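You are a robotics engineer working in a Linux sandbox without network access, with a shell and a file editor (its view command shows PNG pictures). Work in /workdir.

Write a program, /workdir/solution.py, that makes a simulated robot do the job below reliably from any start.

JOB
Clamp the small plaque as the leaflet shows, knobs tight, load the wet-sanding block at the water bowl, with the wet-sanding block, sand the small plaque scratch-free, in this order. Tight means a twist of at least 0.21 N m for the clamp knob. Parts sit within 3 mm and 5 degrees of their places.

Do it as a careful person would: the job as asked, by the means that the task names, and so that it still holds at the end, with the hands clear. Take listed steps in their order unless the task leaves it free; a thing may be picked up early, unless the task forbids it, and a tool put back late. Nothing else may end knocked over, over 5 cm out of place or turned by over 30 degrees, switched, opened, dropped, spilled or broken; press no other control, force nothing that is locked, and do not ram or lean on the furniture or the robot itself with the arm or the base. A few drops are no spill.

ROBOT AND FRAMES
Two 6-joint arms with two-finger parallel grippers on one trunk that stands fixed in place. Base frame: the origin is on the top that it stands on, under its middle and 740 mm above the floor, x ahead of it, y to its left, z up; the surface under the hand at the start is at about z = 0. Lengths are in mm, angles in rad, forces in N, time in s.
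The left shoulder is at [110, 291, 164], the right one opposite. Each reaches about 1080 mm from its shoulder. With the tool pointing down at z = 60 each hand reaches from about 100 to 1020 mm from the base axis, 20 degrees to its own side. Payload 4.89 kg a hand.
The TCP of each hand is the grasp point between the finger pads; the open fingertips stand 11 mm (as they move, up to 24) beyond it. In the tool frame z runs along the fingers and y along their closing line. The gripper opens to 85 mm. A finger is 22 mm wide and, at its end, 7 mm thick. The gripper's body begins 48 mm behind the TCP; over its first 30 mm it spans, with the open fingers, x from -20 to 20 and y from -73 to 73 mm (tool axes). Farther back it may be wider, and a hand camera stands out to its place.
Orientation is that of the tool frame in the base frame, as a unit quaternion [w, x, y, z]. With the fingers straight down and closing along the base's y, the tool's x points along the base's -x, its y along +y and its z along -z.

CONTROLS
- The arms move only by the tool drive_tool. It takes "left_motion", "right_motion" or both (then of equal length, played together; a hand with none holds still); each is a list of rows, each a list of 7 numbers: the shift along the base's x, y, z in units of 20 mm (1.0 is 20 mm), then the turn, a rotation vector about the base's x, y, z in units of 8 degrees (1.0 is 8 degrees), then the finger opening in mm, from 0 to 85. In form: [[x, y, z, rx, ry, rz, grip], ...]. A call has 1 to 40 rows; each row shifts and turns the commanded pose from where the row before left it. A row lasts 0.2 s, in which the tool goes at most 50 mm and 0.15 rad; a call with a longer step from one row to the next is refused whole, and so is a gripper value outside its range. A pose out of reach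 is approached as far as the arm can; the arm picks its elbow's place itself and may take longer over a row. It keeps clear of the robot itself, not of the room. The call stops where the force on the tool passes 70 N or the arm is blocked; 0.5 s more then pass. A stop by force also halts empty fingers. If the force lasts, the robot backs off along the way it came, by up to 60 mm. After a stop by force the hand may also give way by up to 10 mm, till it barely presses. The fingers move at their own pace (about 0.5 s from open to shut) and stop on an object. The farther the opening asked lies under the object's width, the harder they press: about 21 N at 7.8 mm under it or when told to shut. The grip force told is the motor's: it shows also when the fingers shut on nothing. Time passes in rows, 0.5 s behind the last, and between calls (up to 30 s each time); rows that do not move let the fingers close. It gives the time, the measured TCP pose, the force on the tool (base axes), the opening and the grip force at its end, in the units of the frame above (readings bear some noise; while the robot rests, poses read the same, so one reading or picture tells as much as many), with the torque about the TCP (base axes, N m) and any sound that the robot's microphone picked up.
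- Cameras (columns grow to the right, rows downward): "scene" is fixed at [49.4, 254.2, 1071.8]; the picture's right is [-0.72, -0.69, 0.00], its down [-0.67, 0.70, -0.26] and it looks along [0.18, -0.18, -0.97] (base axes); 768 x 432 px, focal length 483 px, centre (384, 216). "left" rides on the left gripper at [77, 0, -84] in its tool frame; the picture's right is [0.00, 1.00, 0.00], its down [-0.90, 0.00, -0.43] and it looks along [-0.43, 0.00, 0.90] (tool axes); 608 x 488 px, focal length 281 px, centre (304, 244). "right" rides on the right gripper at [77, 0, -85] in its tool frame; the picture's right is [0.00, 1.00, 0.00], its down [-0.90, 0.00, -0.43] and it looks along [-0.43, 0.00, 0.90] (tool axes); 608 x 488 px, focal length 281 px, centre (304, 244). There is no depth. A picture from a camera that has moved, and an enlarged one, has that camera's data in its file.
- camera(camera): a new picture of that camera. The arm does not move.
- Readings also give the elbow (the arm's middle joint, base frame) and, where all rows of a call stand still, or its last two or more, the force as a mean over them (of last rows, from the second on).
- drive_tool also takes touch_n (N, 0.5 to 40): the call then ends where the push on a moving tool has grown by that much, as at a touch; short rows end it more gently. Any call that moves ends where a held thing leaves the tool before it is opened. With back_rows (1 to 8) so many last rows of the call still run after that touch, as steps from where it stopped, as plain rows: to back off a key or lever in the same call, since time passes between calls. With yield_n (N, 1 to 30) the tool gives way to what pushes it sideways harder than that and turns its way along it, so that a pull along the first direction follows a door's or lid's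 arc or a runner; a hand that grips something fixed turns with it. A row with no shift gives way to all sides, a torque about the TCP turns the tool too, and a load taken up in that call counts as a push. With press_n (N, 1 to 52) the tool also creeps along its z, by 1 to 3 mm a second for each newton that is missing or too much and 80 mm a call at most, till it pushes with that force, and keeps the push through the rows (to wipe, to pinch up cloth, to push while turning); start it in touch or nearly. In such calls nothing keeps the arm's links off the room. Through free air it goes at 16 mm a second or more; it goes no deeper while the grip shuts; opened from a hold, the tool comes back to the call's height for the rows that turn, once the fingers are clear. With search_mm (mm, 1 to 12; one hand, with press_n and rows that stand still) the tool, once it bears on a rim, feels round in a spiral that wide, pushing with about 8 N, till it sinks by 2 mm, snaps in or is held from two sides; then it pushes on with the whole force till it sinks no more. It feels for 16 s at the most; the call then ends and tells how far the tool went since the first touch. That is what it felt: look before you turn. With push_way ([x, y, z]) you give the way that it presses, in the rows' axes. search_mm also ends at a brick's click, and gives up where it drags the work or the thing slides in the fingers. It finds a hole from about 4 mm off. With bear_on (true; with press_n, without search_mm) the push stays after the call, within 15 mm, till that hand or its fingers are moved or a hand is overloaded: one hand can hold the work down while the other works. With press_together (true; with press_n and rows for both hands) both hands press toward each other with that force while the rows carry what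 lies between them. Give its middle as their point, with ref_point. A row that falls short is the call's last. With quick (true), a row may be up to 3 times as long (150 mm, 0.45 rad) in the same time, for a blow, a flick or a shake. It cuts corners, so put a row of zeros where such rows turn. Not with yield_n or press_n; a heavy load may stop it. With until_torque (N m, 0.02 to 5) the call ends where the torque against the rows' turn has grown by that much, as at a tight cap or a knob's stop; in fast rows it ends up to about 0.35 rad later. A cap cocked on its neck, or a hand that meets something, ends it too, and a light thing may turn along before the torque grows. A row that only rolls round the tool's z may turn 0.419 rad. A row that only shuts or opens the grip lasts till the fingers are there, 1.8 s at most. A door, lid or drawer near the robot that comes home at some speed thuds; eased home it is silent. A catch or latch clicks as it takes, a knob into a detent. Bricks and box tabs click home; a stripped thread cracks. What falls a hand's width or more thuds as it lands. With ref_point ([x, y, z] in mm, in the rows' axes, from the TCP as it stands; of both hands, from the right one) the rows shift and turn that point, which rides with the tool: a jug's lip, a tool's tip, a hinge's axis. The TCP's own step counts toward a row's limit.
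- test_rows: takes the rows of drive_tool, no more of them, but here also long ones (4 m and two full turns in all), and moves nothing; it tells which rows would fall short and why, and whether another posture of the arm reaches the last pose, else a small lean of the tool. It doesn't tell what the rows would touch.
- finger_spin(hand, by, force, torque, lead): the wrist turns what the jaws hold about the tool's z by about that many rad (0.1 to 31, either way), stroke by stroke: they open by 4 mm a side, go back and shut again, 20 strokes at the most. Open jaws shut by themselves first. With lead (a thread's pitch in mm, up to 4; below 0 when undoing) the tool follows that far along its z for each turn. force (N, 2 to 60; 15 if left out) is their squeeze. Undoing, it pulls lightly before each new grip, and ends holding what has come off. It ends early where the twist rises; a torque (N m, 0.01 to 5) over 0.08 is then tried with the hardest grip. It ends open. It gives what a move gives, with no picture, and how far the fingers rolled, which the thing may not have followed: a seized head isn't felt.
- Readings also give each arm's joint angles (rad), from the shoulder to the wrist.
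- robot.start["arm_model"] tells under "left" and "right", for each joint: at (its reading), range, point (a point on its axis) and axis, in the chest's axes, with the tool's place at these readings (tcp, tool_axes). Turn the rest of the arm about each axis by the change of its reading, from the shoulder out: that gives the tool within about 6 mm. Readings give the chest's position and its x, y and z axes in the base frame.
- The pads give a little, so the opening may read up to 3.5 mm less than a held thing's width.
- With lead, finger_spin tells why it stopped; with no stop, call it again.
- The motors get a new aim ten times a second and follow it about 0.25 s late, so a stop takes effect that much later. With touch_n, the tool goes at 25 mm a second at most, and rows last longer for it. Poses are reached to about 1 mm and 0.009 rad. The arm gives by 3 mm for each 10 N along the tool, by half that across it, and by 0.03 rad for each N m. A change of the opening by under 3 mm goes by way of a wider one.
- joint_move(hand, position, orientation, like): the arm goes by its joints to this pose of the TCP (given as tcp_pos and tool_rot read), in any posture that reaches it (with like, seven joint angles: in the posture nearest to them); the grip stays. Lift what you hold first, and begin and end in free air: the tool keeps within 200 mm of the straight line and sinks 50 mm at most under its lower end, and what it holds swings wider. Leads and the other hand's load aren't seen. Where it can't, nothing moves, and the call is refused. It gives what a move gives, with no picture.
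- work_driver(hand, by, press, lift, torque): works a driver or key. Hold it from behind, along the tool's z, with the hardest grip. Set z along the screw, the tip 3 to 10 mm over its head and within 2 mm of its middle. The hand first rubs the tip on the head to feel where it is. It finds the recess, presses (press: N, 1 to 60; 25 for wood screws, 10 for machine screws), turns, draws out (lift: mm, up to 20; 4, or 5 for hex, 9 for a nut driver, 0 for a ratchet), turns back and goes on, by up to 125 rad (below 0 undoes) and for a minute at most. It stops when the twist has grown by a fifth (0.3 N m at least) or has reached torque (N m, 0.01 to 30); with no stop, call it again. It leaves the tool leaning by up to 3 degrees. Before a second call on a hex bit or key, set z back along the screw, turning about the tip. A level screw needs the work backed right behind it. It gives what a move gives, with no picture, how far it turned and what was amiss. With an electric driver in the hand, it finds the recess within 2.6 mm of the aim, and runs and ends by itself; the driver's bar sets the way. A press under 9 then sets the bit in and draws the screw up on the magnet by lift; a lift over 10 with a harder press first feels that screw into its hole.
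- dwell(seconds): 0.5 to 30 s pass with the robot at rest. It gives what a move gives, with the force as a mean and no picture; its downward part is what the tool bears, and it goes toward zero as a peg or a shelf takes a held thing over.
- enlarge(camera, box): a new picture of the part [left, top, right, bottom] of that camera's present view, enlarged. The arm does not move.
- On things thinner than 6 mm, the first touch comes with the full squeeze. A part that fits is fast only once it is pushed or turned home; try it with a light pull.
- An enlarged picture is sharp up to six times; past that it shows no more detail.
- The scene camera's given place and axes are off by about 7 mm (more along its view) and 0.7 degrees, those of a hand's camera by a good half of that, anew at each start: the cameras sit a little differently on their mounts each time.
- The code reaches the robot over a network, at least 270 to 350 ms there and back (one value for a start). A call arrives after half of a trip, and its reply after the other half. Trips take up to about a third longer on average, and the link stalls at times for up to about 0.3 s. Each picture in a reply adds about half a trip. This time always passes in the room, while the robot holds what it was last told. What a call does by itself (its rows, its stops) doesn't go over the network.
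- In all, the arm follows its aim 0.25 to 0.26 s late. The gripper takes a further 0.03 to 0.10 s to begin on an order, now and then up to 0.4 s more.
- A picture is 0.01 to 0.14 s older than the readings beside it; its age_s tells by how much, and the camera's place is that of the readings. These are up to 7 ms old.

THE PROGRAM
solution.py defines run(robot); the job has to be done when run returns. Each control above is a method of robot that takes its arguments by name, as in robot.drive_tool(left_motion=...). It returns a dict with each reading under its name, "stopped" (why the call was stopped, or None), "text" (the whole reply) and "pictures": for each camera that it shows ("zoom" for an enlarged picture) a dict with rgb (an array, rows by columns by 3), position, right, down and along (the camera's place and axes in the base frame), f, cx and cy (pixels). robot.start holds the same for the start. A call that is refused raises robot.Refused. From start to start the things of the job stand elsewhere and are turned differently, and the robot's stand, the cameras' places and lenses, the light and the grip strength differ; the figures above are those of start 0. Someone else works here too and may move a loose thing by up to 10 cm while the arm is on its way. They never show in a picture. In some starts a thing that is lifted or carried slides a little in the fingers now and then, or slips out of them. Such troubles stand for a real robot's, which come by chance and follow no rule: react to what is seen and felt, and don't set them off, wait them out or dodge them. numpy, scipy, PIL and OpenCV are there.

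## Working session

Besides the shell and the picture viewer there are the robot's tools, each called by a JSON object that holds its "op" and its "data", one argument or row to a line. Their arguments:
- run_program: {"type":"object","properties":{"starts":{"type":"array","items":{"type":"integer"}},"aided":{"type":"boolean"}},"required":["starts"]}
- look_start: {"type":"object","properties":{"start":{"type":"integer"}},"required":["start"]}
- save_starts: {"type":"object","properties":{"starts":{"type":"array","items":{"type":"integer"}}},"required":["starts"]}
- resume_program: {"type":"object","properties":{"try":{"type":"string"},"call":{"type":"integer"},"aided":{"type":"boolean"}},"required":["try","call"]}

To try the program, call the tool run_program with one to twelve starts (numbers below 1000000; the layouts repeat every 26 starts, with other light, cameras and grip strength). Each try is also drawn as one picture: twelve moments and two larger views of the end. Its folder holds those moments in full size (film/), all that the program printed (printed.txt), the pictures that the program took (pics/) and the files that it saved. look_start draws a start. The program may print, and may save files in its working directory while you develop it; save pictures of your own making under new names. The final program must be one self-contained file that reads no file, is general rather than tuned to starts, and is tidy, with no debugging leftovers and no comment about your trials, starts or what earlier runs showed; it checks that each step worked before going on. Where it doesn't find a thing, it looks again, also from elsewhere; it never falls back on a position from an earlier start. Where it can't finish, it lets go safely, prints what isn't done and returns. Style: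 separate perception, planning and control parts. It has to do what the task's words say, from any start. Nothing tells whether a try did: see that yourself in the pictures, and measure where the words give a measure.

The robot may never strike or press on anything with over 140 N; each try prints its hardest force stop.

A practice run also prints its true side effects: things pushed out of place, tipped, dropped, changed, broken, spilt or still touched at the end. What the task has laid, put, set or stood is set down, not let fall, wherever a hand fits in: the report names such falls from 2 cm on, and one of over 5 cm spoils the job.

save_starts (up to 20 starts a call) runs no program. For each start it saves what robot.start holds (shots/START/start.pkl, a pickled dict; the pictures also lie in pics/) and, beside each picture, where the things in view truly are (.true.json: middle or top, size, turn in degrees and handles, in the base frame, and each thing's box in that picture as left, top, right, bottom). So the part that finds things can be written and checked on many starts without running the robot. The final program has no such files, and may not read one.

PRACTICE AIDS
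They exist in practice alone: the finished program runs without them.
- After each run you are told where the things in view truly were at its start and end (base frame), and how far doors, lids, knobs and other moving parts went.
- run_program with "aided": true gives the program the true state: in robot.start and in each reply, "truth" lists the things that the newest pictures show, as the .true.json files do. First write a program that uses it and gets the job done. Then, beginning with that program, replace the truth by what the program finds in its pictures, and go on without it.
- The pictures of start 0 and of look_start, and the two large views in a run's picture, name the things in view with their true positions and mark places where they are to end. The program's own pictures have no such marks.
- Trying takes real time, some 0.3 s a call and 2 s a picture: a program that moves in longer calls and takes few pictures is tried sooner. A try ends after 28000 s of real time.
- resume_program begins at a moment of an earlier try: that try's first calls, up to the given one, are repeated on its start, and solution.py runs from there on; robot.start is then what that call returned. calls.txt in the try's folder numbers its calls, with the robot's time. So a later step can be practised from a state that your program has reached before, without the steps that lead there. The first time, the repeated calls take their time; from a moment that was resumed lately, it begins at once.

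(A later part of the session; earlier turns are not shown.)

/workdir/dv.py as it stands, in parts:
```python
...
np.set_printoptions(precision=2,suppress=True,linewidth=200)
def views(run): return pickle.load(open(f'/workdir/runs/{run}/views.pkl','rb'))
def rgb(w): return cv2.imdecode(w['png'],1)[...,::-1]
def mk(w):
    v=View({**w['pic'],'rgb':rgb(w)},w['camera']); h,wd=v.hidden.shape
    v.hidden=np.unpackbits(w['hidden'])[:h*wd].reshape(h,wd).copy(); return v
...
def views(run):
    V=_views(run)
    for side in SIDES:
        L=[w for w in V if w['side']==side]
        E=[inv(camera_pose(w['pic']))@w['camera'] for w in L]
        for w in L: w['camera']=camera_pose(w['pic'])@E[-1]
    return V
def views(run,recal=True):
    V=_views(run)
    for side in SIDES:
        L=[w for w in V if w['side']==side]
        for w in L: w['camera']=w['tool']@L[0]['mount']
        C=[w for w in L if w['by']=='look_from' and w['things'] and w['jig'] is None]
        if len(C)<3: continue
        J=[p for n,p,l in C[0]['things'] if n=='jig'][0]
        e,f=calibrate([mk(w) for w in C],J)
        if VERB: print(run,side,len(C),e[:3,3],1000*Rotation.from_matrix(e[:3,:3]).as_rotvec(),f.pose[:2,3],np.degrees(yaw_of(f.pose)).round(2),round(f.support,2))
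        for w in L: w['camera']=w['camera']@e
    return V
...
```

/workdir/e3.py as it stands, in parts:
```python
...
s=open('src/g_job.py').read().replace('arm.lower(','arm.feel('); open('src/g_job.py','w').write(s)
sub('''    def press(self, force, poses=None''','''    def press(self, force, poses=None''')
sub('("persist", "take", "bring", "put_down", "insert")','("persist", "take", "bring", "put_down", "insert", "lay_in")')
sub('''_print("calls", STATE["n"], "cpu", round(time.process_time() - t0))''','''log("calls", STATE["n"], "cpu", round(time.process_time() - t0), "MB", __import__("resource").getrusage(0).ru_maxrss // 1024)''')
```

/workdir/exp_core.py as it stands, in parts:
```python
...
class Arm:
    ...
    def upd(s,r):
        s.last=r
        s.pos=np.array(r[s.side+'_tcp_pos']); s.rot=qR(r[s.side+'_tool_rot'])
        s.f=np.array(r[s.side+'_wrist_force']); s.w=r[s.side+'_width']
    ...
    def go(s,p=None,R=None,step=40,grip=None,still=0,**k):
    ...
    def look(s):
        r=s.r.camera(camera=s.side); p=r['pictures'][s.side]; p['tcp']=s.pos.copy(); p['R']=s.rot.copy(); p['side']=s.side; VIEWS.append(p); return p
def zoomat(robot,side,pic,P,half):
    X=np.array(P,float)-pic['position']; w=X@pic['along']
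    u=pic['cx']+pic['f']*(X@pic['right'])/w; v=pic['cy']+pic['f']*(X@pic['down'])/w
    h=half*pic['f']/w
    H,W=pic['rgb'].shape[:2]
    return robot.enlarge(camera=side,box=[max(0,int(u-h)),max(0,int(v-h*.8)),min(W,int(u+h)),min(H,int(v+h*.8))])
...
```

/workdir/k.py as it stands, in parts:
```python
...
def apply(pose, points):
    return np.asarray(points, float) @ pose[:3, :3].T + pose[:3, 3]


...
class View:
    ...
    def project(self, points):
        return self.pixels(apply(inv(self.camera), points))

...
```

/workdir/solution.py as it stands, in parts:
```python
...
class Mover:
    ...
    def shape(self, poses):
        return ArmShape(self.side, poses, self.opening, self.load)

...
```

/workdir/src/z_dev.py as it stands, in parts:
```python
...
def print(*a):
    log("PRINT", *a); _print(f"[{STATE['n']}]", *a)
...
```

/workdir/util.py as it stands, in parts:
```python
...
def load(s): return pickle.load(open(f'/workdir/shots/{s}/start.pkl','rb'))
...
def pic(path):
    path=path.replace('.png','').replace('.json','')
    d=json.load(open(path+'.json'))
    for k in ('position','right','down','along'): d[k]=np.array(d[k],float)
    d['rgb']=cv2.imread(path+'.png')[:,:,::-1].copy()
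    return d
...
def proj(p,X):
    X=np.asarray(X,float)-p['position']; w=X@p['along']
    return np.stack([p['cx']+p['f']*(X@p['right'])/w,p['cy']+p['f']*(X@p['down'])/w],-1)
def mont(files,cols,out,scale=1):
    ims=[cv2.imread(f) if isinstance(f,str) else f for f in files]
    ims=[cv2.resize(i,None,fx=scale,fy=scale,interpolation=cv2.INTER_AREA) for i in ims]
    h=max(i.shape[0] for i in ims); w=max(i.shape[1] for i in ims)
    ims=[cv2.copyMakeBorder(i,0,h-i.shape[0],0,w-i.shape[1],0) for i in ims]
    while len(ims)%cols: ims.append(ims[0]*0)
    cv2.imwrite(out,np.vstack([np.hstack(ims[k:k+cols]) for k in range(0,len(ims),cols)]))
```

{"op": "run_program", "data": {
  "starts": [60,61,62,63,64,65,66,67,68,69]
}}

```text
start 60: the program ran to its end; ended at 870 s after 299 calls; force stops 0; side effects: none; picture: runs/030_start60/film.png
truly, at the start (base frame, mm): small plaque middle [212.0, 335.0, 9.0], turned 33.0 degrees; jig jaw middle [443.0, 191.0, 6.0], turned -166.0 degrees; jig jaw middle [383.0, -49.0, 6.0], turned 0.0 degrees; clamp knob middle [417.0, 23.0, 10.0], turned -124.0 degrees; clamp knob middle [439.0, -143.0, 10.0], turned 150.0 degrees; wet-sanding block middle [446.0, 318.0, 21.0], turned -75.0 degrees; water bowl middle [240.0, 491.0, 22.0], turned -168.0 degrees; sanding leaflet middle [622.0, 144.0, 133.0], turned -88.0 degrees; orange t-shirt middle [353.0, -267.0, 31.0]
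truly, at the end (base frame, mm): small plaque middle [295.0, 155.0, 25.0], turned 89.0 degrees; jig jaw middle [295.0, 252.0, 22.0], turned 92.0 degrees; jig jaw middle [294.0, 59.0, 22.0], turned -90.0 degrees; clamp knob middle [295.0, 279.0, 38.0], turned -145.0 degrees; clamp knob middle [295.0, 31.0, 38.0], turned 110.0 degrees; wet-sanding block middle [446.0, 317.0, 21.0], turned -75.0 degrees; water bowl middle [240.0, 491.0, 22.0], turned -168.0 degrees; sanding leaflet middle [622.0, 144.0, 133.0], turned -88.0 degrees; orange t-shirt middle [353.0, -267.0, 31.0]
Setback (fit the first jaw): the jig jaw slipped out of the fingers.

start 61: the program ran to its end; ended at 805 s after 275 calls; force stops 0; side effects: none; picture: runs/030_start61/film.png
truly, at the start (base frame, mm): small plaque middle [316.0, 321.0, 9.0], turned -177.0 degrees; jig jaw middle [138.0, -68.0, 6.0], turned 113.0 degrees; jig jaw middle [303.0, -128.0, 6.0], turned -105.0 degrees; clamp knob middle [425.0, -47.0, 10.0], turned 169.0 degrees; clamp knob middle [379.0, -171.0, 10.0], turned -111.0 degrees; wet-sanding block middle [434.0, 191.0, 21.0], turned 104.0 degrees; water bowl middle [311.0, 459.0, 22.0], turned 13.0 degrees; sanding leaflet middle [602.0, 201.0, 133.0], turned -94.0 degrees; orange t-shirt middle [354.0, -317.0, 31.0]
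truly, at the end (base frame, mm): small plaque middle [296.0, 104.0, 25.0], turned -90.0 degrees; jig jaw middle [295.0, 201.0, 22.0], turned 92.0 degrees; jig jaw middle [295.0, 8.0, 22.0], turned -90.0 degrees; clamp knob middle [295.0, 229.0, 38.0], turned 148.0 degrees; clamp knob middle [295.0, -19.0, 38.0], turned -118.0 degrees; wet-sanding block middle [432.0, 192.0, 21.0], turned 104.0 degrees; water bowl middle [311.0, 459.0, 22.0], turned 13.0 degrees; sanding leaflet middle [602.0, 201.0, 133.0], turned -94.0 degrees; orange t-shirt middle [354.0, -317.0, 31.0]

start 62: the program ran to its end; ended at 806 s after 255 calls; force stops 0; side effects: none; picture: runs/030_start62/film.png
truly, at the start (base frame, mm): small plaque middle [355.0, 409.0, 9.0], turned -2.0 degrees; jig jaw middle [164.0, 208.0, 6.0], turned 86.0 degrees; jig jaw middle [69.0, 123.0, 6.0], turned 120.0 degrees; clamp knob middle [434.0, 148.0, 10.0], turned 19.0 degrees; clamp knob middle [359.0, -34.0, 10.0], turned 98.0 degrees; wet-sanding block middle [418.0, 284.0, 21.0], turned -156.0 degrees; water bowl middle [253.0, 550.0, 22.0], turned 88.0 degrees; sanding leaflet middle [606.0, 175.0, 133.0], turned -92.0 degrees; orange t-shirt middle [353.0, -217.0, 31.0]
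truly, at the end (base frame, mm): small plaque middle [295.0, 206.0, 25.0], turned -90.0 degrees; jig jaw middle [294.0, 302.0, 22.0], turned 91.0 degrees; jig jaw middle [294.0, 109.0, 22.0], turned -91.0 degrees; clamp knob middle [295.0, 329.0, 38.0], turned -4.0 degrees; clamp knob middle [295.0, 81.0, 38.0], turned 66.0 degrees; wet-sanding block middle [417.0, 283.0, 21.0], turned -156.0 degrees; water bowl middle [253.0, 550.0, 22.0], turned 88.0 degrees; sanding leaflet middle [606.0, 175.0, 133.0], turned -92.0 degrees; orange t-shirt middle [353.0, -217.0, 31.0]

start 63: the program ran to its end; ended at 878 s after 316 calls; force stops 0; side effects: none; picture: runs/030_start63/film.png
truly, at the start (base frame, mm): small plaque middle [280.0, 655.0, 9.0], turned -20.0 degrees; jig jaw middle [289.0, 148.0, 6.0], turned -13.0 degrees; jig jaw middle [150.0, 299.0, 6.0], turned -21.0 degrees; clamp knob middle [439.0, 207.0, 10.0], turned 121.0 degrees; clamp knob middle [524.0, 194.0, 10.0], turned 148.0 degrees; wet-sanding block middle [396.0, 652.0, 21.0], turned 65.0 degrees; water bowl middle [102.0, 666.0, 22.0], turned 170.0 degrees; orange t-shirt middle [353.0, -17.0, 31.0]
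truly, at the end (base frame, mm): small plaque middle [295.0, 406.0, 25.0], turned 91.0 degrees; jig jaw middle [295.0, 502.0, 22.0], turned 89.0 degrees; jig jaw middle [295.0, 308.0, 22.0], turned -92.0 degrees; clamp knob middle [295.0, 529.0, 38.0], turned 103.0 degrees; clamp knob middle [295.0, 281.0, 38.0], turned 107.0 degrees; wet-sanding block middle [340.0, 642.0, 21.0], turned 61.0 degrees; water bowl middle [102.0, 666.0, 22.0], turned 170.0 degrees; sanding leaflet middle [579.0, 472.0, 133.0], turned -99.0 degrees; orange t-shirt middle [353.0, -17.0, 31.0]
Setback (wet the block and sand the plaque): the sanding block is no longer where it was.

start 64: the program ran to its end; ended at 801 s after 264 calls; force stops 0; side effects: none; picture: runs/030_start64/film.png
truly, at the start (base frame, mm): small plaque middle [202.0, 337.0, 9.0], turned -179.0 degrees; jig jaw middle [121.0, -146.0, 6.0], turned -57.0 degrees; jig jaw middle [322.0, -160.0, 6.0], turned 60.0 degrees; clamp knob middle [376.0, 126.0, 10.0], turned -76.0 degrees; clamp knob middle [385.0, -1.0, 10.0], turned 37.0 degrees; wet-sanding block middle [328.0, 321.0, 21.0], turned 114.0 degrees; water bowl middle [236.0, 479.0, 22.0], turned -132.0 degrees; sanding leaflet middle [537.0, 67.0, 133.0], turned -90.0 degrees
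truly, at the end (base frame, mm): small plaque middle [245.0, 104.0, 25.0], turned -91.0 degrees; jig jaw middle [244.0, 8.0, 22.0], turned -90.0 degrees; jig jaw middle [244.0, 201.0, 22.0], turned 90.0 degrees; clamp knob middle [245.0, 229.0, 38.0], turned -108.0 degrees; clamp knob middle [245.0, -19.0, 38.0], turned 16.0 degrees; wet-sanding block middle [329.0, 320.0, 21.0], turned 113.0 degrees; water bowl middle [236.0, 479.0, 22.0], turned -132.0 degrees; sanding leaflet middle [537.0, 67.0, 133.0], turned -90.0 degrees; orange t-shirt middle [303.0, -317.0, 31.0]

start 65: the program ran to its end; ended at 913 s after 325 calls; force stops 0; side effects: none; picture: runs/030_start65/film.png
truly, at the start (base frame, mm): small plaque middle [311.0, 537.0, 9.0], turned -32.0 degrees; jig jaw middle [145.0, 88.0, 6.0], turned -8.0 degrees; jig jaw middle [421.0, 240.0, 6.0], turned 103.0 degrees; clamp knob middle [393.0, 121.0, 10.0], turned 146.0 degrees; clamp knob middle [507.0, 126.0, 10.0], turned 17.0 degrees; wet-sanding block middle [415.0, 407.0, 21.0], turned 163.0 degrees; water bowl middle [111.0, 667.0, 22.0], turned 121.0 degrees; orange t-shirt middle [353.0, -117.0, 31.0]
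truly, at the end (base frame, mm): small plaque middle [295.0, 304.0, 25.0], turned -90.0 degrees; jig jaw middle [295.0, 208.0, 22.0], turned -90.0 degrees; jig jaw middle [295.0, 401.0, 22.0], turned 91.0 degrees; clamp knob middle [295.0, 429.0, 38.0], turned 104.0 degrees; clamp knob middle [295.0, 181.0, 38.0], turned 0.0 degrees; wet-sanding block middle [415.0, 406.0, 21.0], turned 163.0 degrees; water bowl middle [111.0, 667.0, 22.0], turned 121.0 degrees; sanding leaflet middle [611.0, 411.0, 133.0], turned -87.0 degrees; orange t-shirt middle [353.0, -117.0, 31.0]
Setback (fit the second jaw): the jig jaw slipped out of the fingers.
Setback (fit the second jaw): the jig jaw slipped out of the fingers.

start 66: the program ran to its end; ended at 826 s after 272 calls; force stops 0; side effects: none; picture: runs/030_start66/film.png
truly, at the start (base frame, mm): small plaque middle [185.0, 272.0, 9.0], turned 29.0 degrees; jig jaw middle [126.0, -43.0, 6.0], turned -43.0 degrees; jig jaw middle [167.0, 80.0, 6.0], turned 76.0 degrees; clamp knob middle [419.0, 21.0, 10.0], turned -6.0 degrees; clamp knob middle [470.0, -74.0, 10.0], turned -1.0 degrees; wet-sanding block middle [426.0, 123.0, 21.0], turned 69.0 degrees; water bowl middle [350.0, 459.0, 22.0], turned -147.0 degrees; sanding leaflet middle [596.0, 181.0, 133.0], turned -83.0 degrees
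truly, at the end (base frame, mm): small plaque middle [296.0, 105.0, 25.0], turned 91.0 degrees; jig jaw middle [295.0, 9.0, 22.0], turned -92.0 degrees; jig jaw middle [295.0, 201.0, 22.0], turned 90.0 degrees; clamp knob middle [295.0, 229.0, 38.0], turned -34.0 degrees; clamp knob middle [295.0, -19.0, 38.0], turned -28.0 degrees; wet-sanding block middle [425.0, 122.0, 21.0], turned 69.0 degrees; water bowl middle [350.0, 459.0, 22.0], turned -147.0 degrees; sanding leaflet middle [596.0, 181.0, 133.0], turned -83.0 degrees; orange t-shirt middle [354.0, -317.0, 31.0]

start 67: the program ran to its end; ended at 880 s after 313 calls; force stops 0; side effects: none; picture: runs/030_start67/film.png
truly, at the start (base frame, mm): small plaque middle [36.0, 285.0, 9.0], turned -178.0 degrees; jig jaw middle [71.0, -121.0, 6.0], turned -152.0 degrees; jig jaw middle [60.0, 116.0, 6.0], turned -150.0 degrees; clamp knob middle [340.0, -111.0, 10.0], turned 65.0 degrees; clamp knob middle [289.0, -173.0, 10.0], turned -41.0 degrees; wet-sanding block middle [302.0, 199.0, 21.0], turned 20.0 degrees; water bowl middle [312.0, 461.0, 22.0], turned 54.0 degrees; sanding leaflet middle [507.0, 33.0, 133.0], turned -89.0 degrees
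truly, at the end (base frame, mm): small plaque middle [195.0, 106.0, 25.0], turned 90.0 degrees; jig jaw middle [194.0, 8.0, 22.0], turned -90.0 degrees; jig jaw middle [195.0, 201.0, 22.0], turned 91.0 degrees; clamp knob middle [195.0, 229.0, 38.0], turned 33.0 degrees; clamp knob middle [195.0, -19.0, 38.0], turned -59.0 degrees; wet-sanding block middle [302.0, 198.0, 21.0], turned 21.0 degrees; water bowl middle [312.0, 461.0, 22.0], turned 54.0 degrees; sanding leaflet middle [507.0, 33.0, 133.0], turned -89.0 degrees; orange t-shirt middle [253.0, -317.0, 31.0]

start 68: the program ran to its end; ended at 892 s after 297 calls; force stops 0; side effects: none; picture: runs/030_start68/film.png
truly, at the start (base frame, mm): small plaque middle [235.0, 358.0, 9.0], turned -173.0 degrees; jig jaw middle [208.0, -134.0, 6.0], turned -121.0 degrees; jig jaw middle [123.0, 64.0, 6.0], turned -30.0 degrees; clamp knob middle [425.0, -26.0, 10.0], turned -23.0 degrees; clamp knob middle [418.0, -139.0, 10.0], turned 107.0 degrees; wet-sanding block middle [433.0, 100.0, 21.0], turned -61.0 degrees; water bowl middle [333.0, 495.0, 22.0], turned -85.0 degrees; sanding leaflet middle [610.0, 215.0, 133.0], turned -85.0 degrees
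truly, at the end (base frame, mm): small plaque middle [296.0, 105.0, 25.0], turned -90.0 degrees; jig jaw middle [295.0, 9.0, 22.0], turned -92.0 degrees; jig jaw middle [294.0, 202.0, 22.0], turned 91.0 degrees; clamp knob middle [295.0, 229.0, 38.0], turned -53.0 degrees; clamp knob middle [295.0, -19.0, 38.0], turned 85.0 degrees; wet-sanding block middle [404.0, 40.0, 21.0], turned -66.0 degrees; water bowl middle [333.0, 495.0, 22.0], turned -85.0 degrees; sanding leaflet middle [610.0, 215.0, 133.0], turned -85.0 degrees; orange t-shirt middle [353.0, -317.0, 31.0]
Setback (wet the block and sand the plaque): the sanding block is no longer where it was.

start 69: the program ran to its end; ended at 866 s after 323 calls; force stops 0; side effects: none; picture: runs/030_start69/film.png
truly, at the start (base frame, mm): small plaque middle [256.0, 437.0, 9.0], turned 104.0 degrees; jig jaw middle [135.0, 124.0, 6.0], turned 139.0 degrees; jig jaw middle [121.0, -135.0, 6.0], turned -29.0 degrees; clamp knob middle [412.0, 9.0, 10.0], turned -131.0 degrees; clamp knob middle [446.0, -73.0, 10.0], turned -110.0 degrees; wet-sanding block middle [361.0, 319.0, 21.0], turned -174.0 degrees; water bowl middle [433.0, 473.0, 22.0], turned 179.0 degrees; sanding leaflet middle [595.0, 103.0, 133.0], turned -87.0 degrees
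truly, at the end (base frame, mm): small plaque middle [295.0, 104.0, 25.0], turned 90.0 degrees; jig jaw middle [294.0, 201.0, 22.0], turned 90.0 degrees; jig jaw middle [294.0, 8.0, 22.0], turned -90.0 degrees; clamp knob middle [295.0, 229.0, 38.0], turned -141.0 degrees; clamp knob middle [295.0, -19.0, 38.0], turned -135.0 degrees; wet-sanding block middle [362.0, 319.0, 21.0], turned -174.0 degrees; water bowl middle [433.0, 473.0, 22.0], turned 179.0 degrees; sanding leaflet middle [595.0, 103.0, 133.0], turned -87.0 degrees; orange t-shirt middle [353.0, -317.0, 31.0]
Setback (fit the first jaw): the jig jaw slipped out of the fingers.
Setback (fit the first jaw): the jig jaw slipped out of the fingers.
```

```bash
cd /workdir && ls runs/030_start60 runs/030_start60/film; ls runs/030_start60/pics | tail -4; grep -n "finger_spin\|dwell" runs/030_start60/calls.txt | cut -c1-260 | head -12; tail -5 runs/030_start60/calls.txt | cut -c1-200; cat runs/030_start60/printed.txt
```

```text
runs/030_start60:
calls.txt
film
film.png
pics
printed.txt
solution.py

runs/030_start60/film:
00_0s.png
01_23s.png
02_62s.png
03_93s.png
04_128s.png
05_165s.png
06_202s.png
07_259s.png
08_335s.png
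09_530s.png
10_708s.png
11_870s.png
336_right.json
336_right.png
339_right.json
339_right.png
182:182 409.1 s finger_spin
183:183 469.1 s finger_spin
184:184 502.7 s finger_spin
208:208 600.4 s finger_spin
209:209 669.7 s finger_spin
210:210 691.5 s finger_spin
270:270 806.7 s dwell
295 862.9 s drive_tool
296 863.2 s camera
297 863.8 s test_rows
298 869.6 s drive_tool
299 869.9 s camera
Setback (fit the first jaw): the jig jaw slipped out of the fingers.
```

View /workdir/runs/030_start68/film.png

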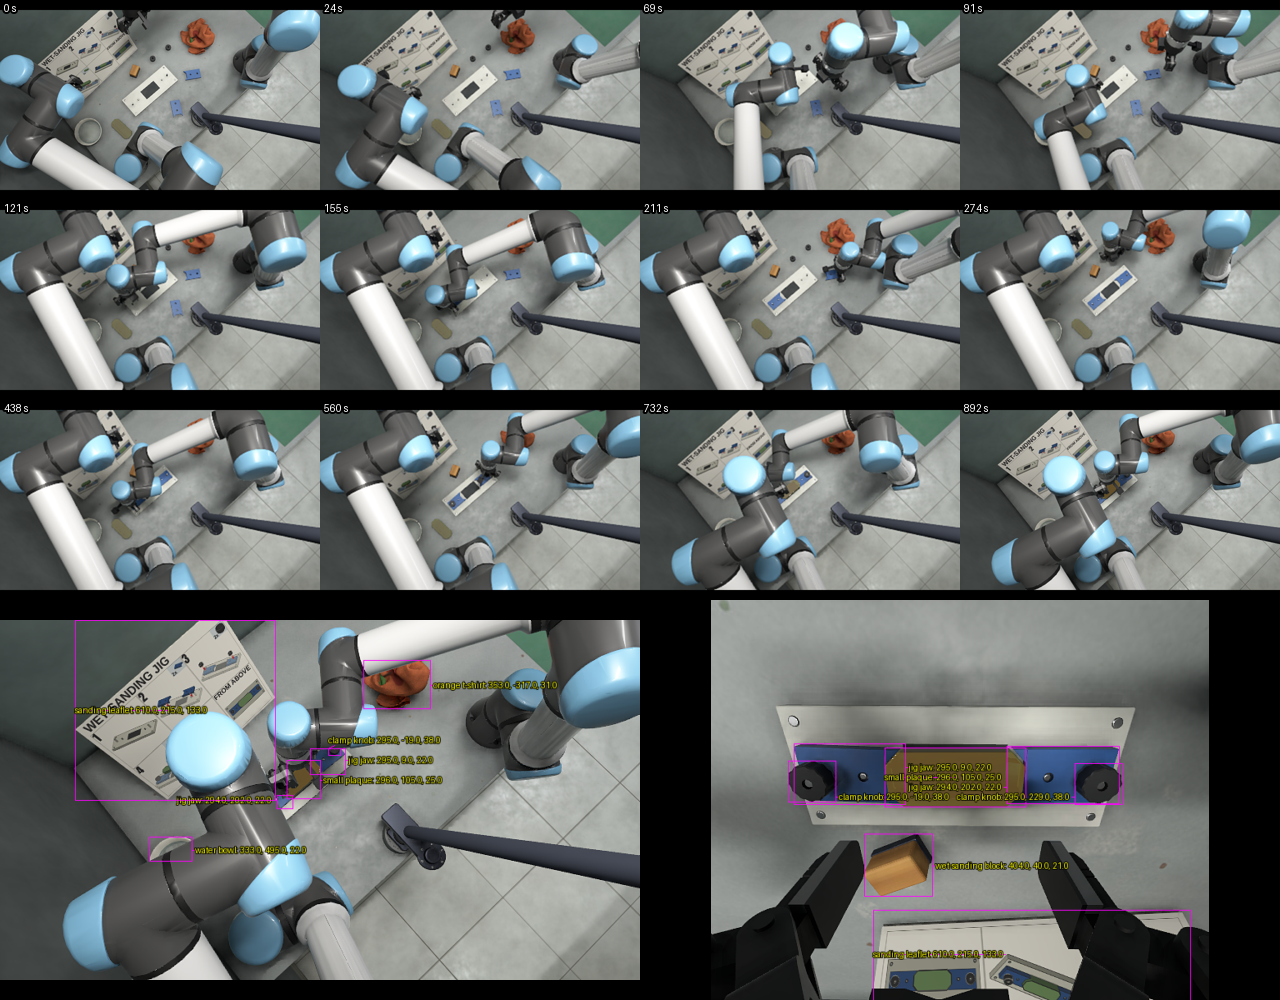

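```bash
cd /workdir && cat > fin.py <<'E'
import sys,glob,cv2,numpy as np
from util import pic,proj,mont
ims=[]
for run in sorted(glob.glob(f'runs/{sys.argv[1]}_*')):
    p=pic(sorted(glob.glob(run+'/pics/*.png'),key=lambda f:int(f.split('/')[-1].split('_')[0]))[-1])
    # the last view is taken with the tool down over the jig's middle
    a,d=p['along'],p['down']; z=0.90*a-0.43*d; x=-0.43*a-0.90*d
    tcp=p['position']-77*x+84.5*z
    u,v=np.meshgrid(np.arange(-150,150,0.5),np.arange(-45,45,0.5))
    px=proj(p,np.stack([tcp[0]+v,tcp[1]+u,np.full_like(u,34.4)],-1)).astype(np.float32)
    im=cv2.remap(p['rgb'][...,::-1].copy(),px[...,0],px[...,1],cv2.INTER_CUBIC)
    cv2.putText(im,run.split('start')[-1],(5,18),0,.6,(0,0,255),2); ims.append(im)
mont(ims,2,'v/s.png')
E
python fin.py 030
```

```text
(no output)
```

View /workdir/v/s.png

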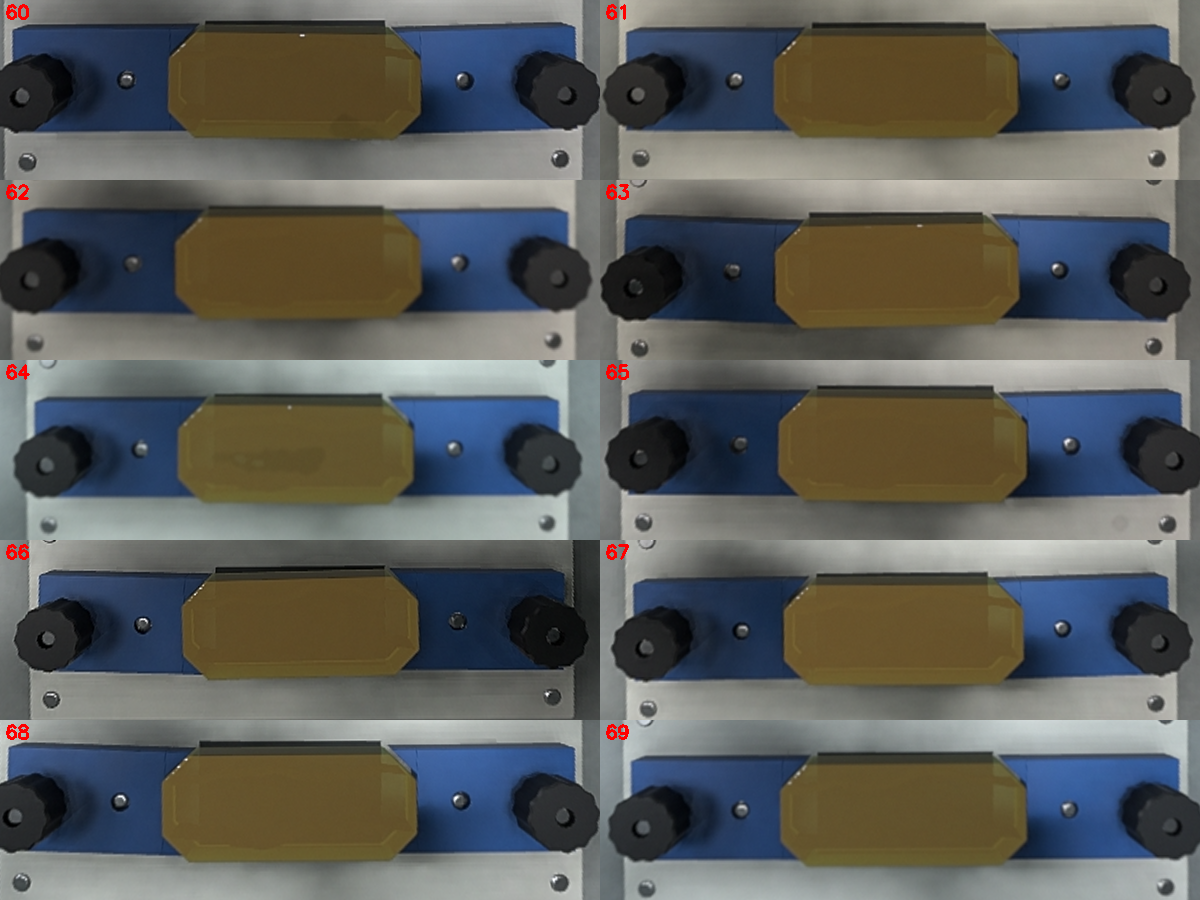

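```bash
cd /workdir && cat > t37.py <<'E'
import sys,glob,cv2,numpy as np
from util import pic,proj,mont
ims=[]
for run,c in (('runs/030_start64',(245,104.5)),('runs/030_start60',(295,155))):
    F=sorted(glob.glob(run+'/pics/*.png'),key=lambda f:int(f.split('/')[-1].split('_')[0]))
    over=[]
    for f in F:
        p=pic(f); a,d=p['along'],p['down']; tcp=p['position']-77*(-0.43*a-0.90*d)+84.5*(0.90*a-0.43*d)
        if abs(tcp[2]-150)<8 and np.hypot(*(tcp[:2]-c))<15: over.append((f,p))
    print([f for f,_ in over])
    for (f,p),z in zip([over[-5],over[-3],over[-2],over[-1]],(16.4,34.4,34.4,34.4)):
        u,v=np.meshgrid(np.arange(-70,70,0.25),np.arange(-32,32,0.25))
        px=proj(p,np.stack([c[0]+v,c[1]+u,np.full_like(u,z)],-1)).astype(np.float32)
        im=cv2.remap(p['rgb'][...,::-1].copy(),px[...,0],px[...,1],cv2.INTER_CUBIC).astype(np.float32)
        m=np.median(im[80:170,150:400],(0,1)); im=np.clip((im-m)*5+128,0,255).astype('uint8')
        cv2.putText(im,f[9:],(5,18),0,.6,(0,0,255),2); ims.append(im)
mont([ims[k] for k in (0,4,1,5,2,6,3,7)],2,'v/s.png')
E
python t37.py
```

```text
['runs/030_start64/pics/221_right.png', 'runs/030_start64/pics/224_right.png', 'runs/030_start64/pics/255_right.png', 'runs/030_start64/pics/300_right.png', 'runs/030_start64/pics/303_right.png']
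['runs/030_start60/pics/251_right.png', 'runs/030_start60/pics/255_right.png', 'runs/030_start60/pics/289_right.png', 'runs/030_start60/pics/336_right.png', 'runs/030_start60/pics/339_right.png']
```

View /workdir/v/s.png

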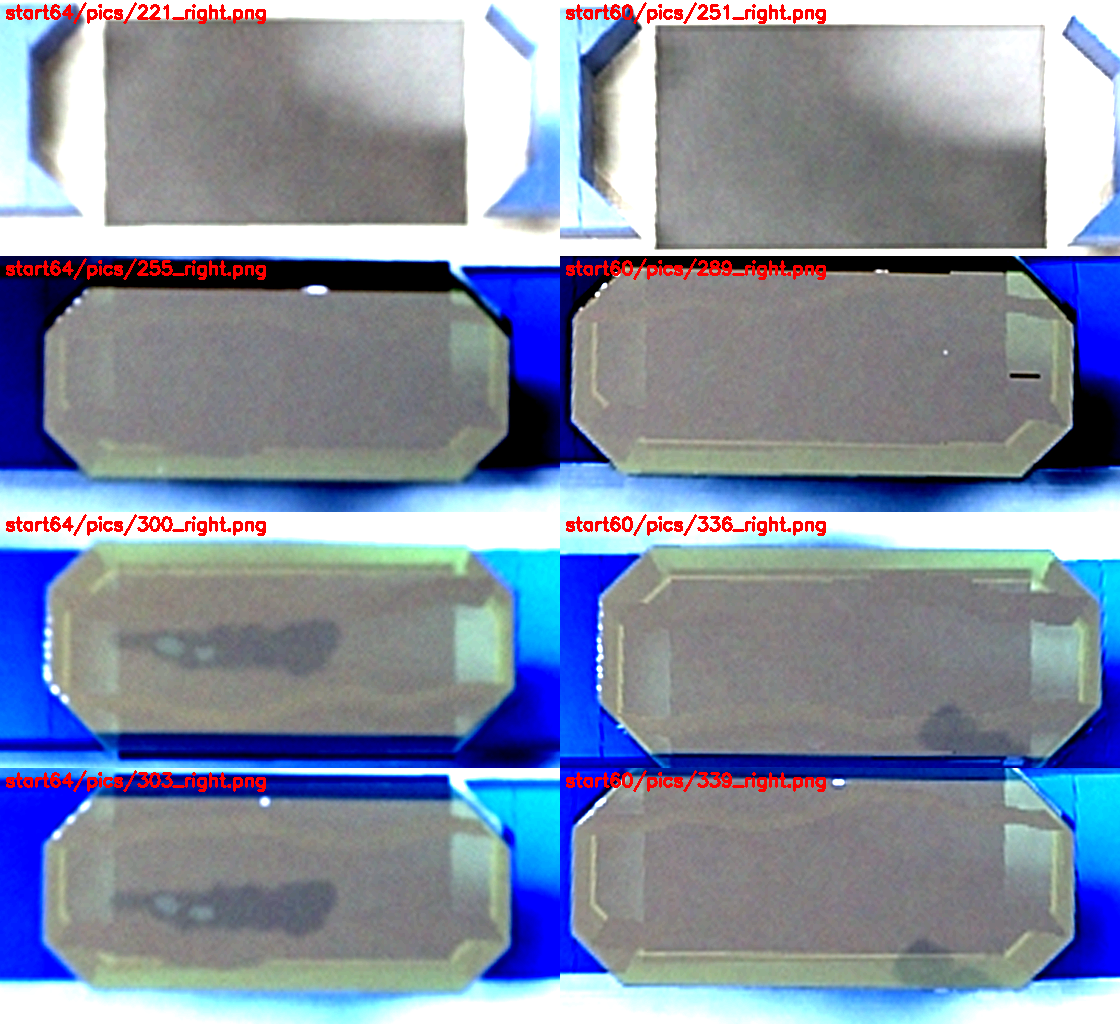

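```bash
cd /workdir && cat > t38.py <<'E'
from dv import *
ims=[]
for run in sorted(glob.glob('runs/02[89]*')):
    V=pickle.load(open(run+'/views.pkl','rb'))
    L=[w for w in V if abs(w['tool'][2,3]-150)<2 and w['by']=='look_from' and w['jig'] is not None][-1:]
    for w in L:
        v=mk(w); u,t=np.meshgrid(np.arange(-72,72,0.5),np.arange(-34,34,0.5))
        px=v.project(apply(w['jig'],np.stack([u,t,np.full_like(u,34.4)],-1))).astype(np.float32)
        im=cv2.remap(rgb(w)[...,::-1].copy(),px[...,0],px[...,1],cv2.INTER_CUBIC).astype(np.float32)
        m=np.median(im[40:90,80:200],(0,1)); im=np.clip((im-m)*5+128,0,255).astype('uint8')
        cv2.putText(im,run[5:],(5,12),0,.4,(0,0,255),1); ims.append(im)
mont(ims,4,'v/s.png')
E
python t38.py; grep -n "" runs/030_start64/calls.txt | sed -n '232,264p' | cut -d: -f2 | tr '\n' ';'; cat exp_core.py | head -40
```

```text
232 725.9 s camera;233 726.5 s camera;234 728.2 s drive_tool;235 729.3 s drive_tool;236 735.0 s drive_tool;237 737.9 s dwell;238 739.9 s drive_tool;239 740.3 s test_rows;240 743.6 s drive_tool;241 743.9 s camera;242 745.7 s drive_tool;243 746.8 s drive_tool;244 749.2 s drive_tool;245 758.1 s drive_tool;246 766.9 s drive_tool;247 770.9 s drive_tool;248 772.5 s drive_tool;249 773.6 s drive_tool;250 774.0 s test_rows;251 776.4 s drive_tool;252 776.9 s camera;253 778.4 s drive_tool;254 779.4 s drive_tool;255 785.2 s drive_tool;256 786.5 s drive_tool;257 788.7 s drive_tool;258 789.1 s test_rows;259 792.2 s drive_tool;260 793.4 s drive_tool;261 793.7 s camera;262 794.4 s test_rows;263 800.3 s drive_tool;264 800.6 s camera;import numpy as np, pickle
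from scipy.spatial.transform import Rotation as Rot
def qR(q): return Rot.from_quat([q[1],q[2],q[3],q[0]]).as_matrix()
VIEWS=[]; VERB=False
def dump(): pickle.dump(VIEWS,open('views.pkl','wb'))
DOWN=np.diag([-1.,1,-1])
def Rz(a): return Rot.from_euler('z',a,degrees=True).as_matrix()
class Arm:
    def __init__(s,robot,side):
        s.r=robot; s.side=side; s.grip=85; s.upd(robot.start); s.p=s.pos.copy(); s.R=s.rot.copy()
    def upd(s,r):
        s.last=r
        s.pos=np.array(r[s.side+'_tcp_pos']); s.rot=qR(r[s.side+'_tool_rot'])
        s.f=np.array(r[s.side+'_wrist_force']); s.w=r[s.side+'_width']
    def rows(s,p,R,step=40,grip=None):
        d=np.array(p,float)-s.p; rv=Rot.from_matrix(R@s.R.T).as_rotvec()
        n=int(max(1,np.ceil(np.linalg.norm(d)/step),np.ceil(np.linalg.norm(rv)/0.14)))
        return [[*map(float,d/n/20),*map(float,np.degrees(rv)/n/8),float(s.grip)]]*n
    def go(s,p=None,R=None,step=40,grip=None,still=0,**k):
        if grip is not None: s.grip=grip
        p=s.p if p is None else np.array(p,float); R=s.R if R is None else R
        s.p=s.pos.copy(); s.R=s.rot.copy()
        rows=s.rows(p,R,step)+[[0,0,0,0,0,0,float(s.grip)]]*still
        r=s.r.drive_tool(**{s.side+'_motion':rows},**k)
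        s.upd(r); s.p=p; s.R=R
        if r['stopped'] or k or VERB: print(s.side,'go',np.round(p,1),'->',s.pos,'f',s.f,'w',s.w,'rot',np.round(np.degrees(Rot.from_matrix(s.rot@R.T).as_rotvec()),2),'t',r['t'])
        if r['stopped'] or k: print('    ',msg(r))
        return r
    def look(s):
        r=s.r.camera(camera=s.side); p=r['pictures'][s.side]; p['tcp']=s.pos.copy(); p['R']=s.rot.copy(); p['side']=s.side; VIEWS.append(p); return p
def zoomat(robot,side,pic,P,half):
    X=np.array(P,float)-pic['position']; w=X@pic['along']
    u=pic['cx']+pic['f']*(X@pic['right'])/w; v=pic['cy']+pic['f']*(X@pic['down'])/w
    h=half*pic['f']/w
    H,W=pic['rgb'].shape[:2]
    return robot.enlarge(camera=side,box=[max(0,int(u-h)),max(0,int(v-h*.8)),min(W,int(u+h)),min(H,int(v+h*.8))])
def msg(r): return ' | '.join(l for l in r['text'].split('\n') if not l.startswith(('left_','right_','chest','t:')) and 'joints allow' not in l)
def settle(A,p,R,tol=.45):
    for i in range(8):
        A.go(p,R)
```

View /workdir/v/s.png

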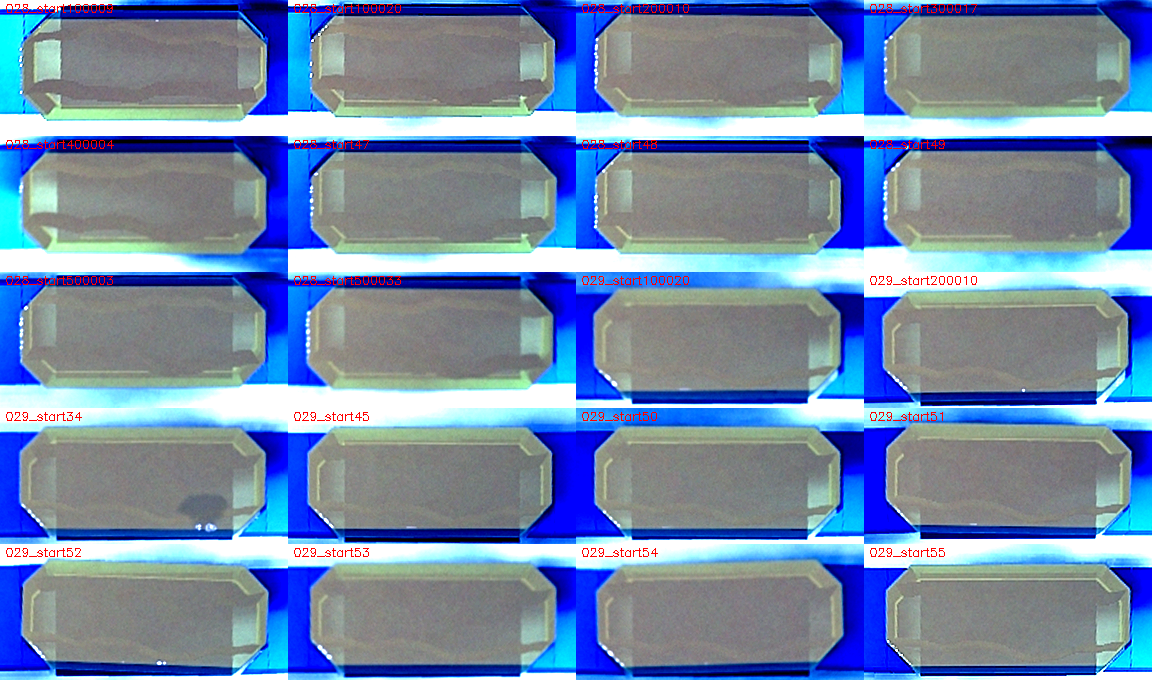

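```bash
cd /workdir && cp solution.py final_030.py && cat exp_core.py > solution.py && cat >> solution.py <<'E'

def run(robot):
    A=Arm(robot,'right'); P=[245,92,34.4]
    p=A.look(); zoomat(robot,'right',p,P,50)
    R0=A.rot.copy(); p0=A.pos.copy()
    A.go([245,95,85],R0); p=A.look(); zoomat(robot,'right',p,P,50)
    A.go([215,95,85],R0); p=A.look(); zoomat(robot,'right',p,P,50)
    A.go(p0,R0)
    for k in range(3):
        for _ in range(5): robot.dwell(seconds=30)
        p=A.look(); zoomat(robot,'right',p,P,50)
E
```

```text
(no output)
```

{"op": "resume_program", "data": {
  "try": "030_start64",
  "call": 263
}}

```text
start 64: the program ran to its end; ended at 1280 s after 30 calls; force stops 0; side effects: none; picture: runs/031_start64/film.png
truly, at the start (base frame, mm): small plaque middle [202.0, 337.0, 9.0], turned -179.0 degrees; jig jaw middle [121.0, -146.0, 6.0], turned -57.0 degrees; jig jaw middle [322.0, -160.0, 6.0], turned 60.0 degrees; clamp knob middle [376.0, 126.0, 10.0], turned -76.0 degrees; clamp knob middle [385.0, -1.0, 10.0], turned 37.0 degrees; wet-sanding block middle [328.0, 321.0, 21.0], turned 114.0 degrees; water bowl middle [236.0, 479.0, 22.0], turned -132.0 degrees; sanding leaflet middle [537.0, 67.0, 133.0], turned -90.0 degrees
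truly, at the end (base frame, mm): small plaque middle [245.0, 105.0, 25.0], turned -90.0 degrees; jig jaw middle [244.0, 9.0, 22.0], turned -90.0 degrees; jig jaw middle [245.0, 201.0, 22.0], turned 89.0 degrees; clamp knob middle [245.0, 229.0, 38.0], turned -108.0 degrees; clamp knob middle [245.0, -19.0, 38.0], turned 16.0 degrees; wet-sanding block middle [329.0, 320.0, 21.0], turned 113.0 degrees; water bowl middle [236.0, 479.0, 22.0], turned -132.0 degrees; sanding leaflet middle [537.0, 67.0, 133.0], turned -90.0 degrees; orange t-shirt middle [303.0, -317.0, 31.0]
```

```bash
cd /workdir && cp final_030.py solution.py && ls runs/031_start64/pics | grep zoom.png; python - <<'E'
import glob,cv2,numpy as np
from util import mont
F=sorted(glob.glob('runs/031_start64/pics/*zoom.png'))
ims=[]
for f in F:
    im=cv2.imread(f).astype(np.float32); h,w=im.shape[:2]
    m=np.median(im[h//3:2*h//3,w//3:2*w//3],(0,1)); im=np.clip((im-m)*3+m+30,0,255).astype('uint8')
    im=cv2.resize(im,(420,336)); cv2.putText(im,f[-14:],(5,18),0,.6,(0,0,255),2); ims.append(im)
mont(ims,3,'v/s.png')
E
```

```text
305_zoom.png
308_zoom.png
311_zoom.png
322_zoom.png
331_zoom.png
340_zoom.png
```

View /workdir/v/s.png

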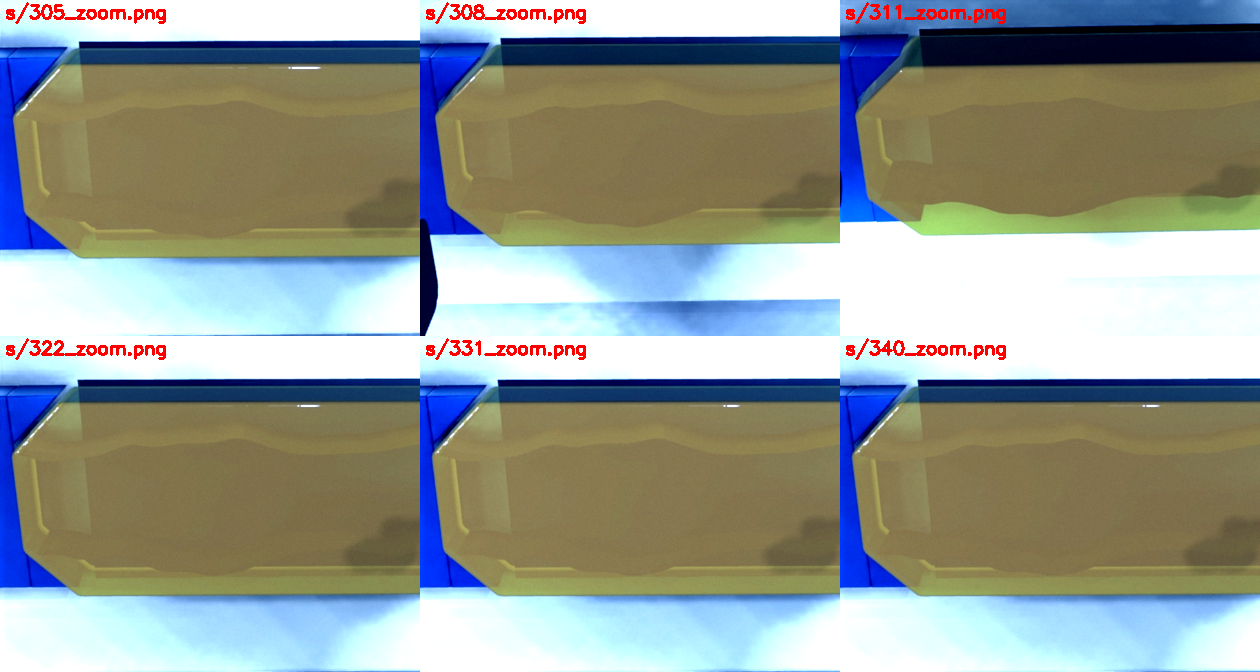

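```bash
cd /workdir && cat exp_core.py > solution.py && cat >> solution.py <<'E'

def run(robot):
    side='left' if robot.start['left_width']<60 else 'right'
    A=Arm(robot,side); A.grip=0; R0=A.rot.copy(); z=A.pos[2]
    wet=robot.start['t']>735
    c=np.array([250,350.]) if wet else np.array([245,104.])
    print(side,wet,A.pos)
    A.go([*c,z],R0,step=32); A.look()
    A.go([*c,z-(45 if wet else 15)],R0,step=12)
    A.go([*c,z-85],R0,step=2.5,touch_n=3); A.p=A.pos.copy(); h=A.pos[2]
    rows=[]
    amp=25 if wet else 47
    for k in range(3):
        for d in (1,-1,-1,1): rows+=[[0,d*amp/5/20,0,0,0,0,0]]*5
    for i in range(0,len(rows),40): A.upd(robot.drive_tool(**{side+'_motion':rows[i:i+40]},press_n=10,push_way=[0,0,-1]))
    A.go([*c,z+20],R0,step=12)
    x=R0[:,0].copy(); x[2]=0; x/=np.linalg.norm(x)
    A.go([*(c-x[:2]*75),z+20],R0,step=20); p=A.look(); zoomat(robot,side,p,[*c,0 if wet else 34],75)
E
```

```text
(no output)
```

{"op": "resume_program", "data": {
  "try": "030_start64",
  "call": 238
}}

```text
start 64: the program ran to its end; ended at 774 s after 10 calls; force stops 0; side effects: sand block is still touched; picture: runs/032_start64/film.png
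truly, at the start (base frame, mm): small plaque middle [202.0, 337.0, 9.0], turned -179.0 degrees; jig jaw middle [121.0, -146.0, 6.0], turned -57.0 degrees; jig jaw middle [322.0, -160.0, 6.0], turned 60.0 degrees; clamp knob middle [376.0, 126.0, 10.0], turned -76.0 degrees; clamp knob middle [385.0, -1.0, 10.0], turned 37.0 degrees; wet-sanding block middle [328.0, 321.0, 21.0], turned 114.0 degrees; water bowl middle [236.0, 479.0, 22.0], turned -132.0 degrees; sanding leaflet middle [537.0, 67.0, 133.0], turned -90.0 degrees
truly, at the end (base frame, mm): small plaque middle [245.0, 105.0, 25.0], turned -90.0 degrees; jig jaw middle [244.0, 9.0, 22.0], turned -90.0 degrees; jig jaw middle [245.0, 201.0, 22.0], turned 89.0 degrees; clamp knob middle [245.0, 229.0, 38.0], turned -108.0 degrees; clamp knob middle [245.0, -19.0, 38.0], turned 16.0 degrees; wet-sanding block middle [236.0, 430.0, 113.0], turned 100.0 degrees; water bowl middle [236.0, 479.0, 22.0], turned -132.0 degrees
right True [238.6 472.3 114.1]
right go [250.  350.   29.1] -> [249.8 350.2  42.6] f [-0.5  0.7  0. ] w 38.0 rot [-0.25  0.06  0.01] t 754.5
     stopped in row 13 (right hand): the force on the tool changed by as much as was asked; the commanded pose now lies on the row's line, as far along as the tool got
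```

{"op": "resume_program", "data": {
  "try": "030_start64",
  "call": 231
}}

```text
start 64: the program ran to its end; ended at 760 s after 10 calls; force stops 0; side effects: sand block is still touched; picture: runs/033_start64/film.png
truly, at the start (base frame, mm): small plaque middle [202.0, 337.0, 9.0], turned -179.0 degrees; jig jaw middle [121.0, -146.0, 6.0], turned -57.0 degrees; jig jaw middle [322.0, -160.0, 6.0], turned 60.0 degrees; clamp knob middle [376.0, 126.0, 10.0], turned -76.0 degrees; clamp knob middle [385.0, -1.0, 10.0], turned 37.0 degrees; wet-sanding block middle [328.0, 321.0, 21.0], turned 114.0 degrees; water bowl middle [236.0, 479.0, 22.0], turned -132.0 degrees; sanding leaflet middle [537.0, 67.0, 133.0], turned -90.0 degrees
truly, at the end (base frame, mm): small plaque middle [245.0, 105.0, 25.0], turned -90.0 degrees; jig jaw middle [244.0, 9.0, 22.0], turned -90.0 degrees; jig jaw middle [245.0, 201.0, 22.0], turned 89.0 degrees; clamp knob middle [245.0, 229.0, 38.0], turned -108.0 degrees; clamp knob middle [245.0, -19.0, 38.0], turned 16.0 degrees; wet-sanding block middle [231.0, 184.0, 114.0], turned 100.0 degrees; water bowl middle [236.0, 479.0, 22.0], turned -132.0 degrees; sanding leaflet middle [537.0, 67.0, 133.0], turned -90.0 degrees
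right False [237.7 471.7 115.5]
right go [245.  104.   30.5] -> [245.2 104.1  76.2] f [ 0.3 -0.2  0.4] w 38.0 rot [0. 0. 0.] t 741.4
     stopped in row 12 (right hand): the force on the tool changed by as much as was asked; the commanded pose now lies on the row's line, as far along as the tool got
```

```bash
cd /workdir && cp final_030.py solution.py && python - <<'E'
import glob,cv2,numpy as np
from util import mont
ims=[]
for r in ('032','033'):
    F=sorted(glob.glob(f'runs/{r}_start64/pics/*.png'))[-2:]
    for f in F:
        im=cv2.imread(f); im=cv2.resize(im,(608,488)); cv2.putText(im,f[5:],(5,18),0,.6,(0,0,255),2); ims.append(im)
mont(ims,2,'v/s.png')
E
```

```text
(no output)
```

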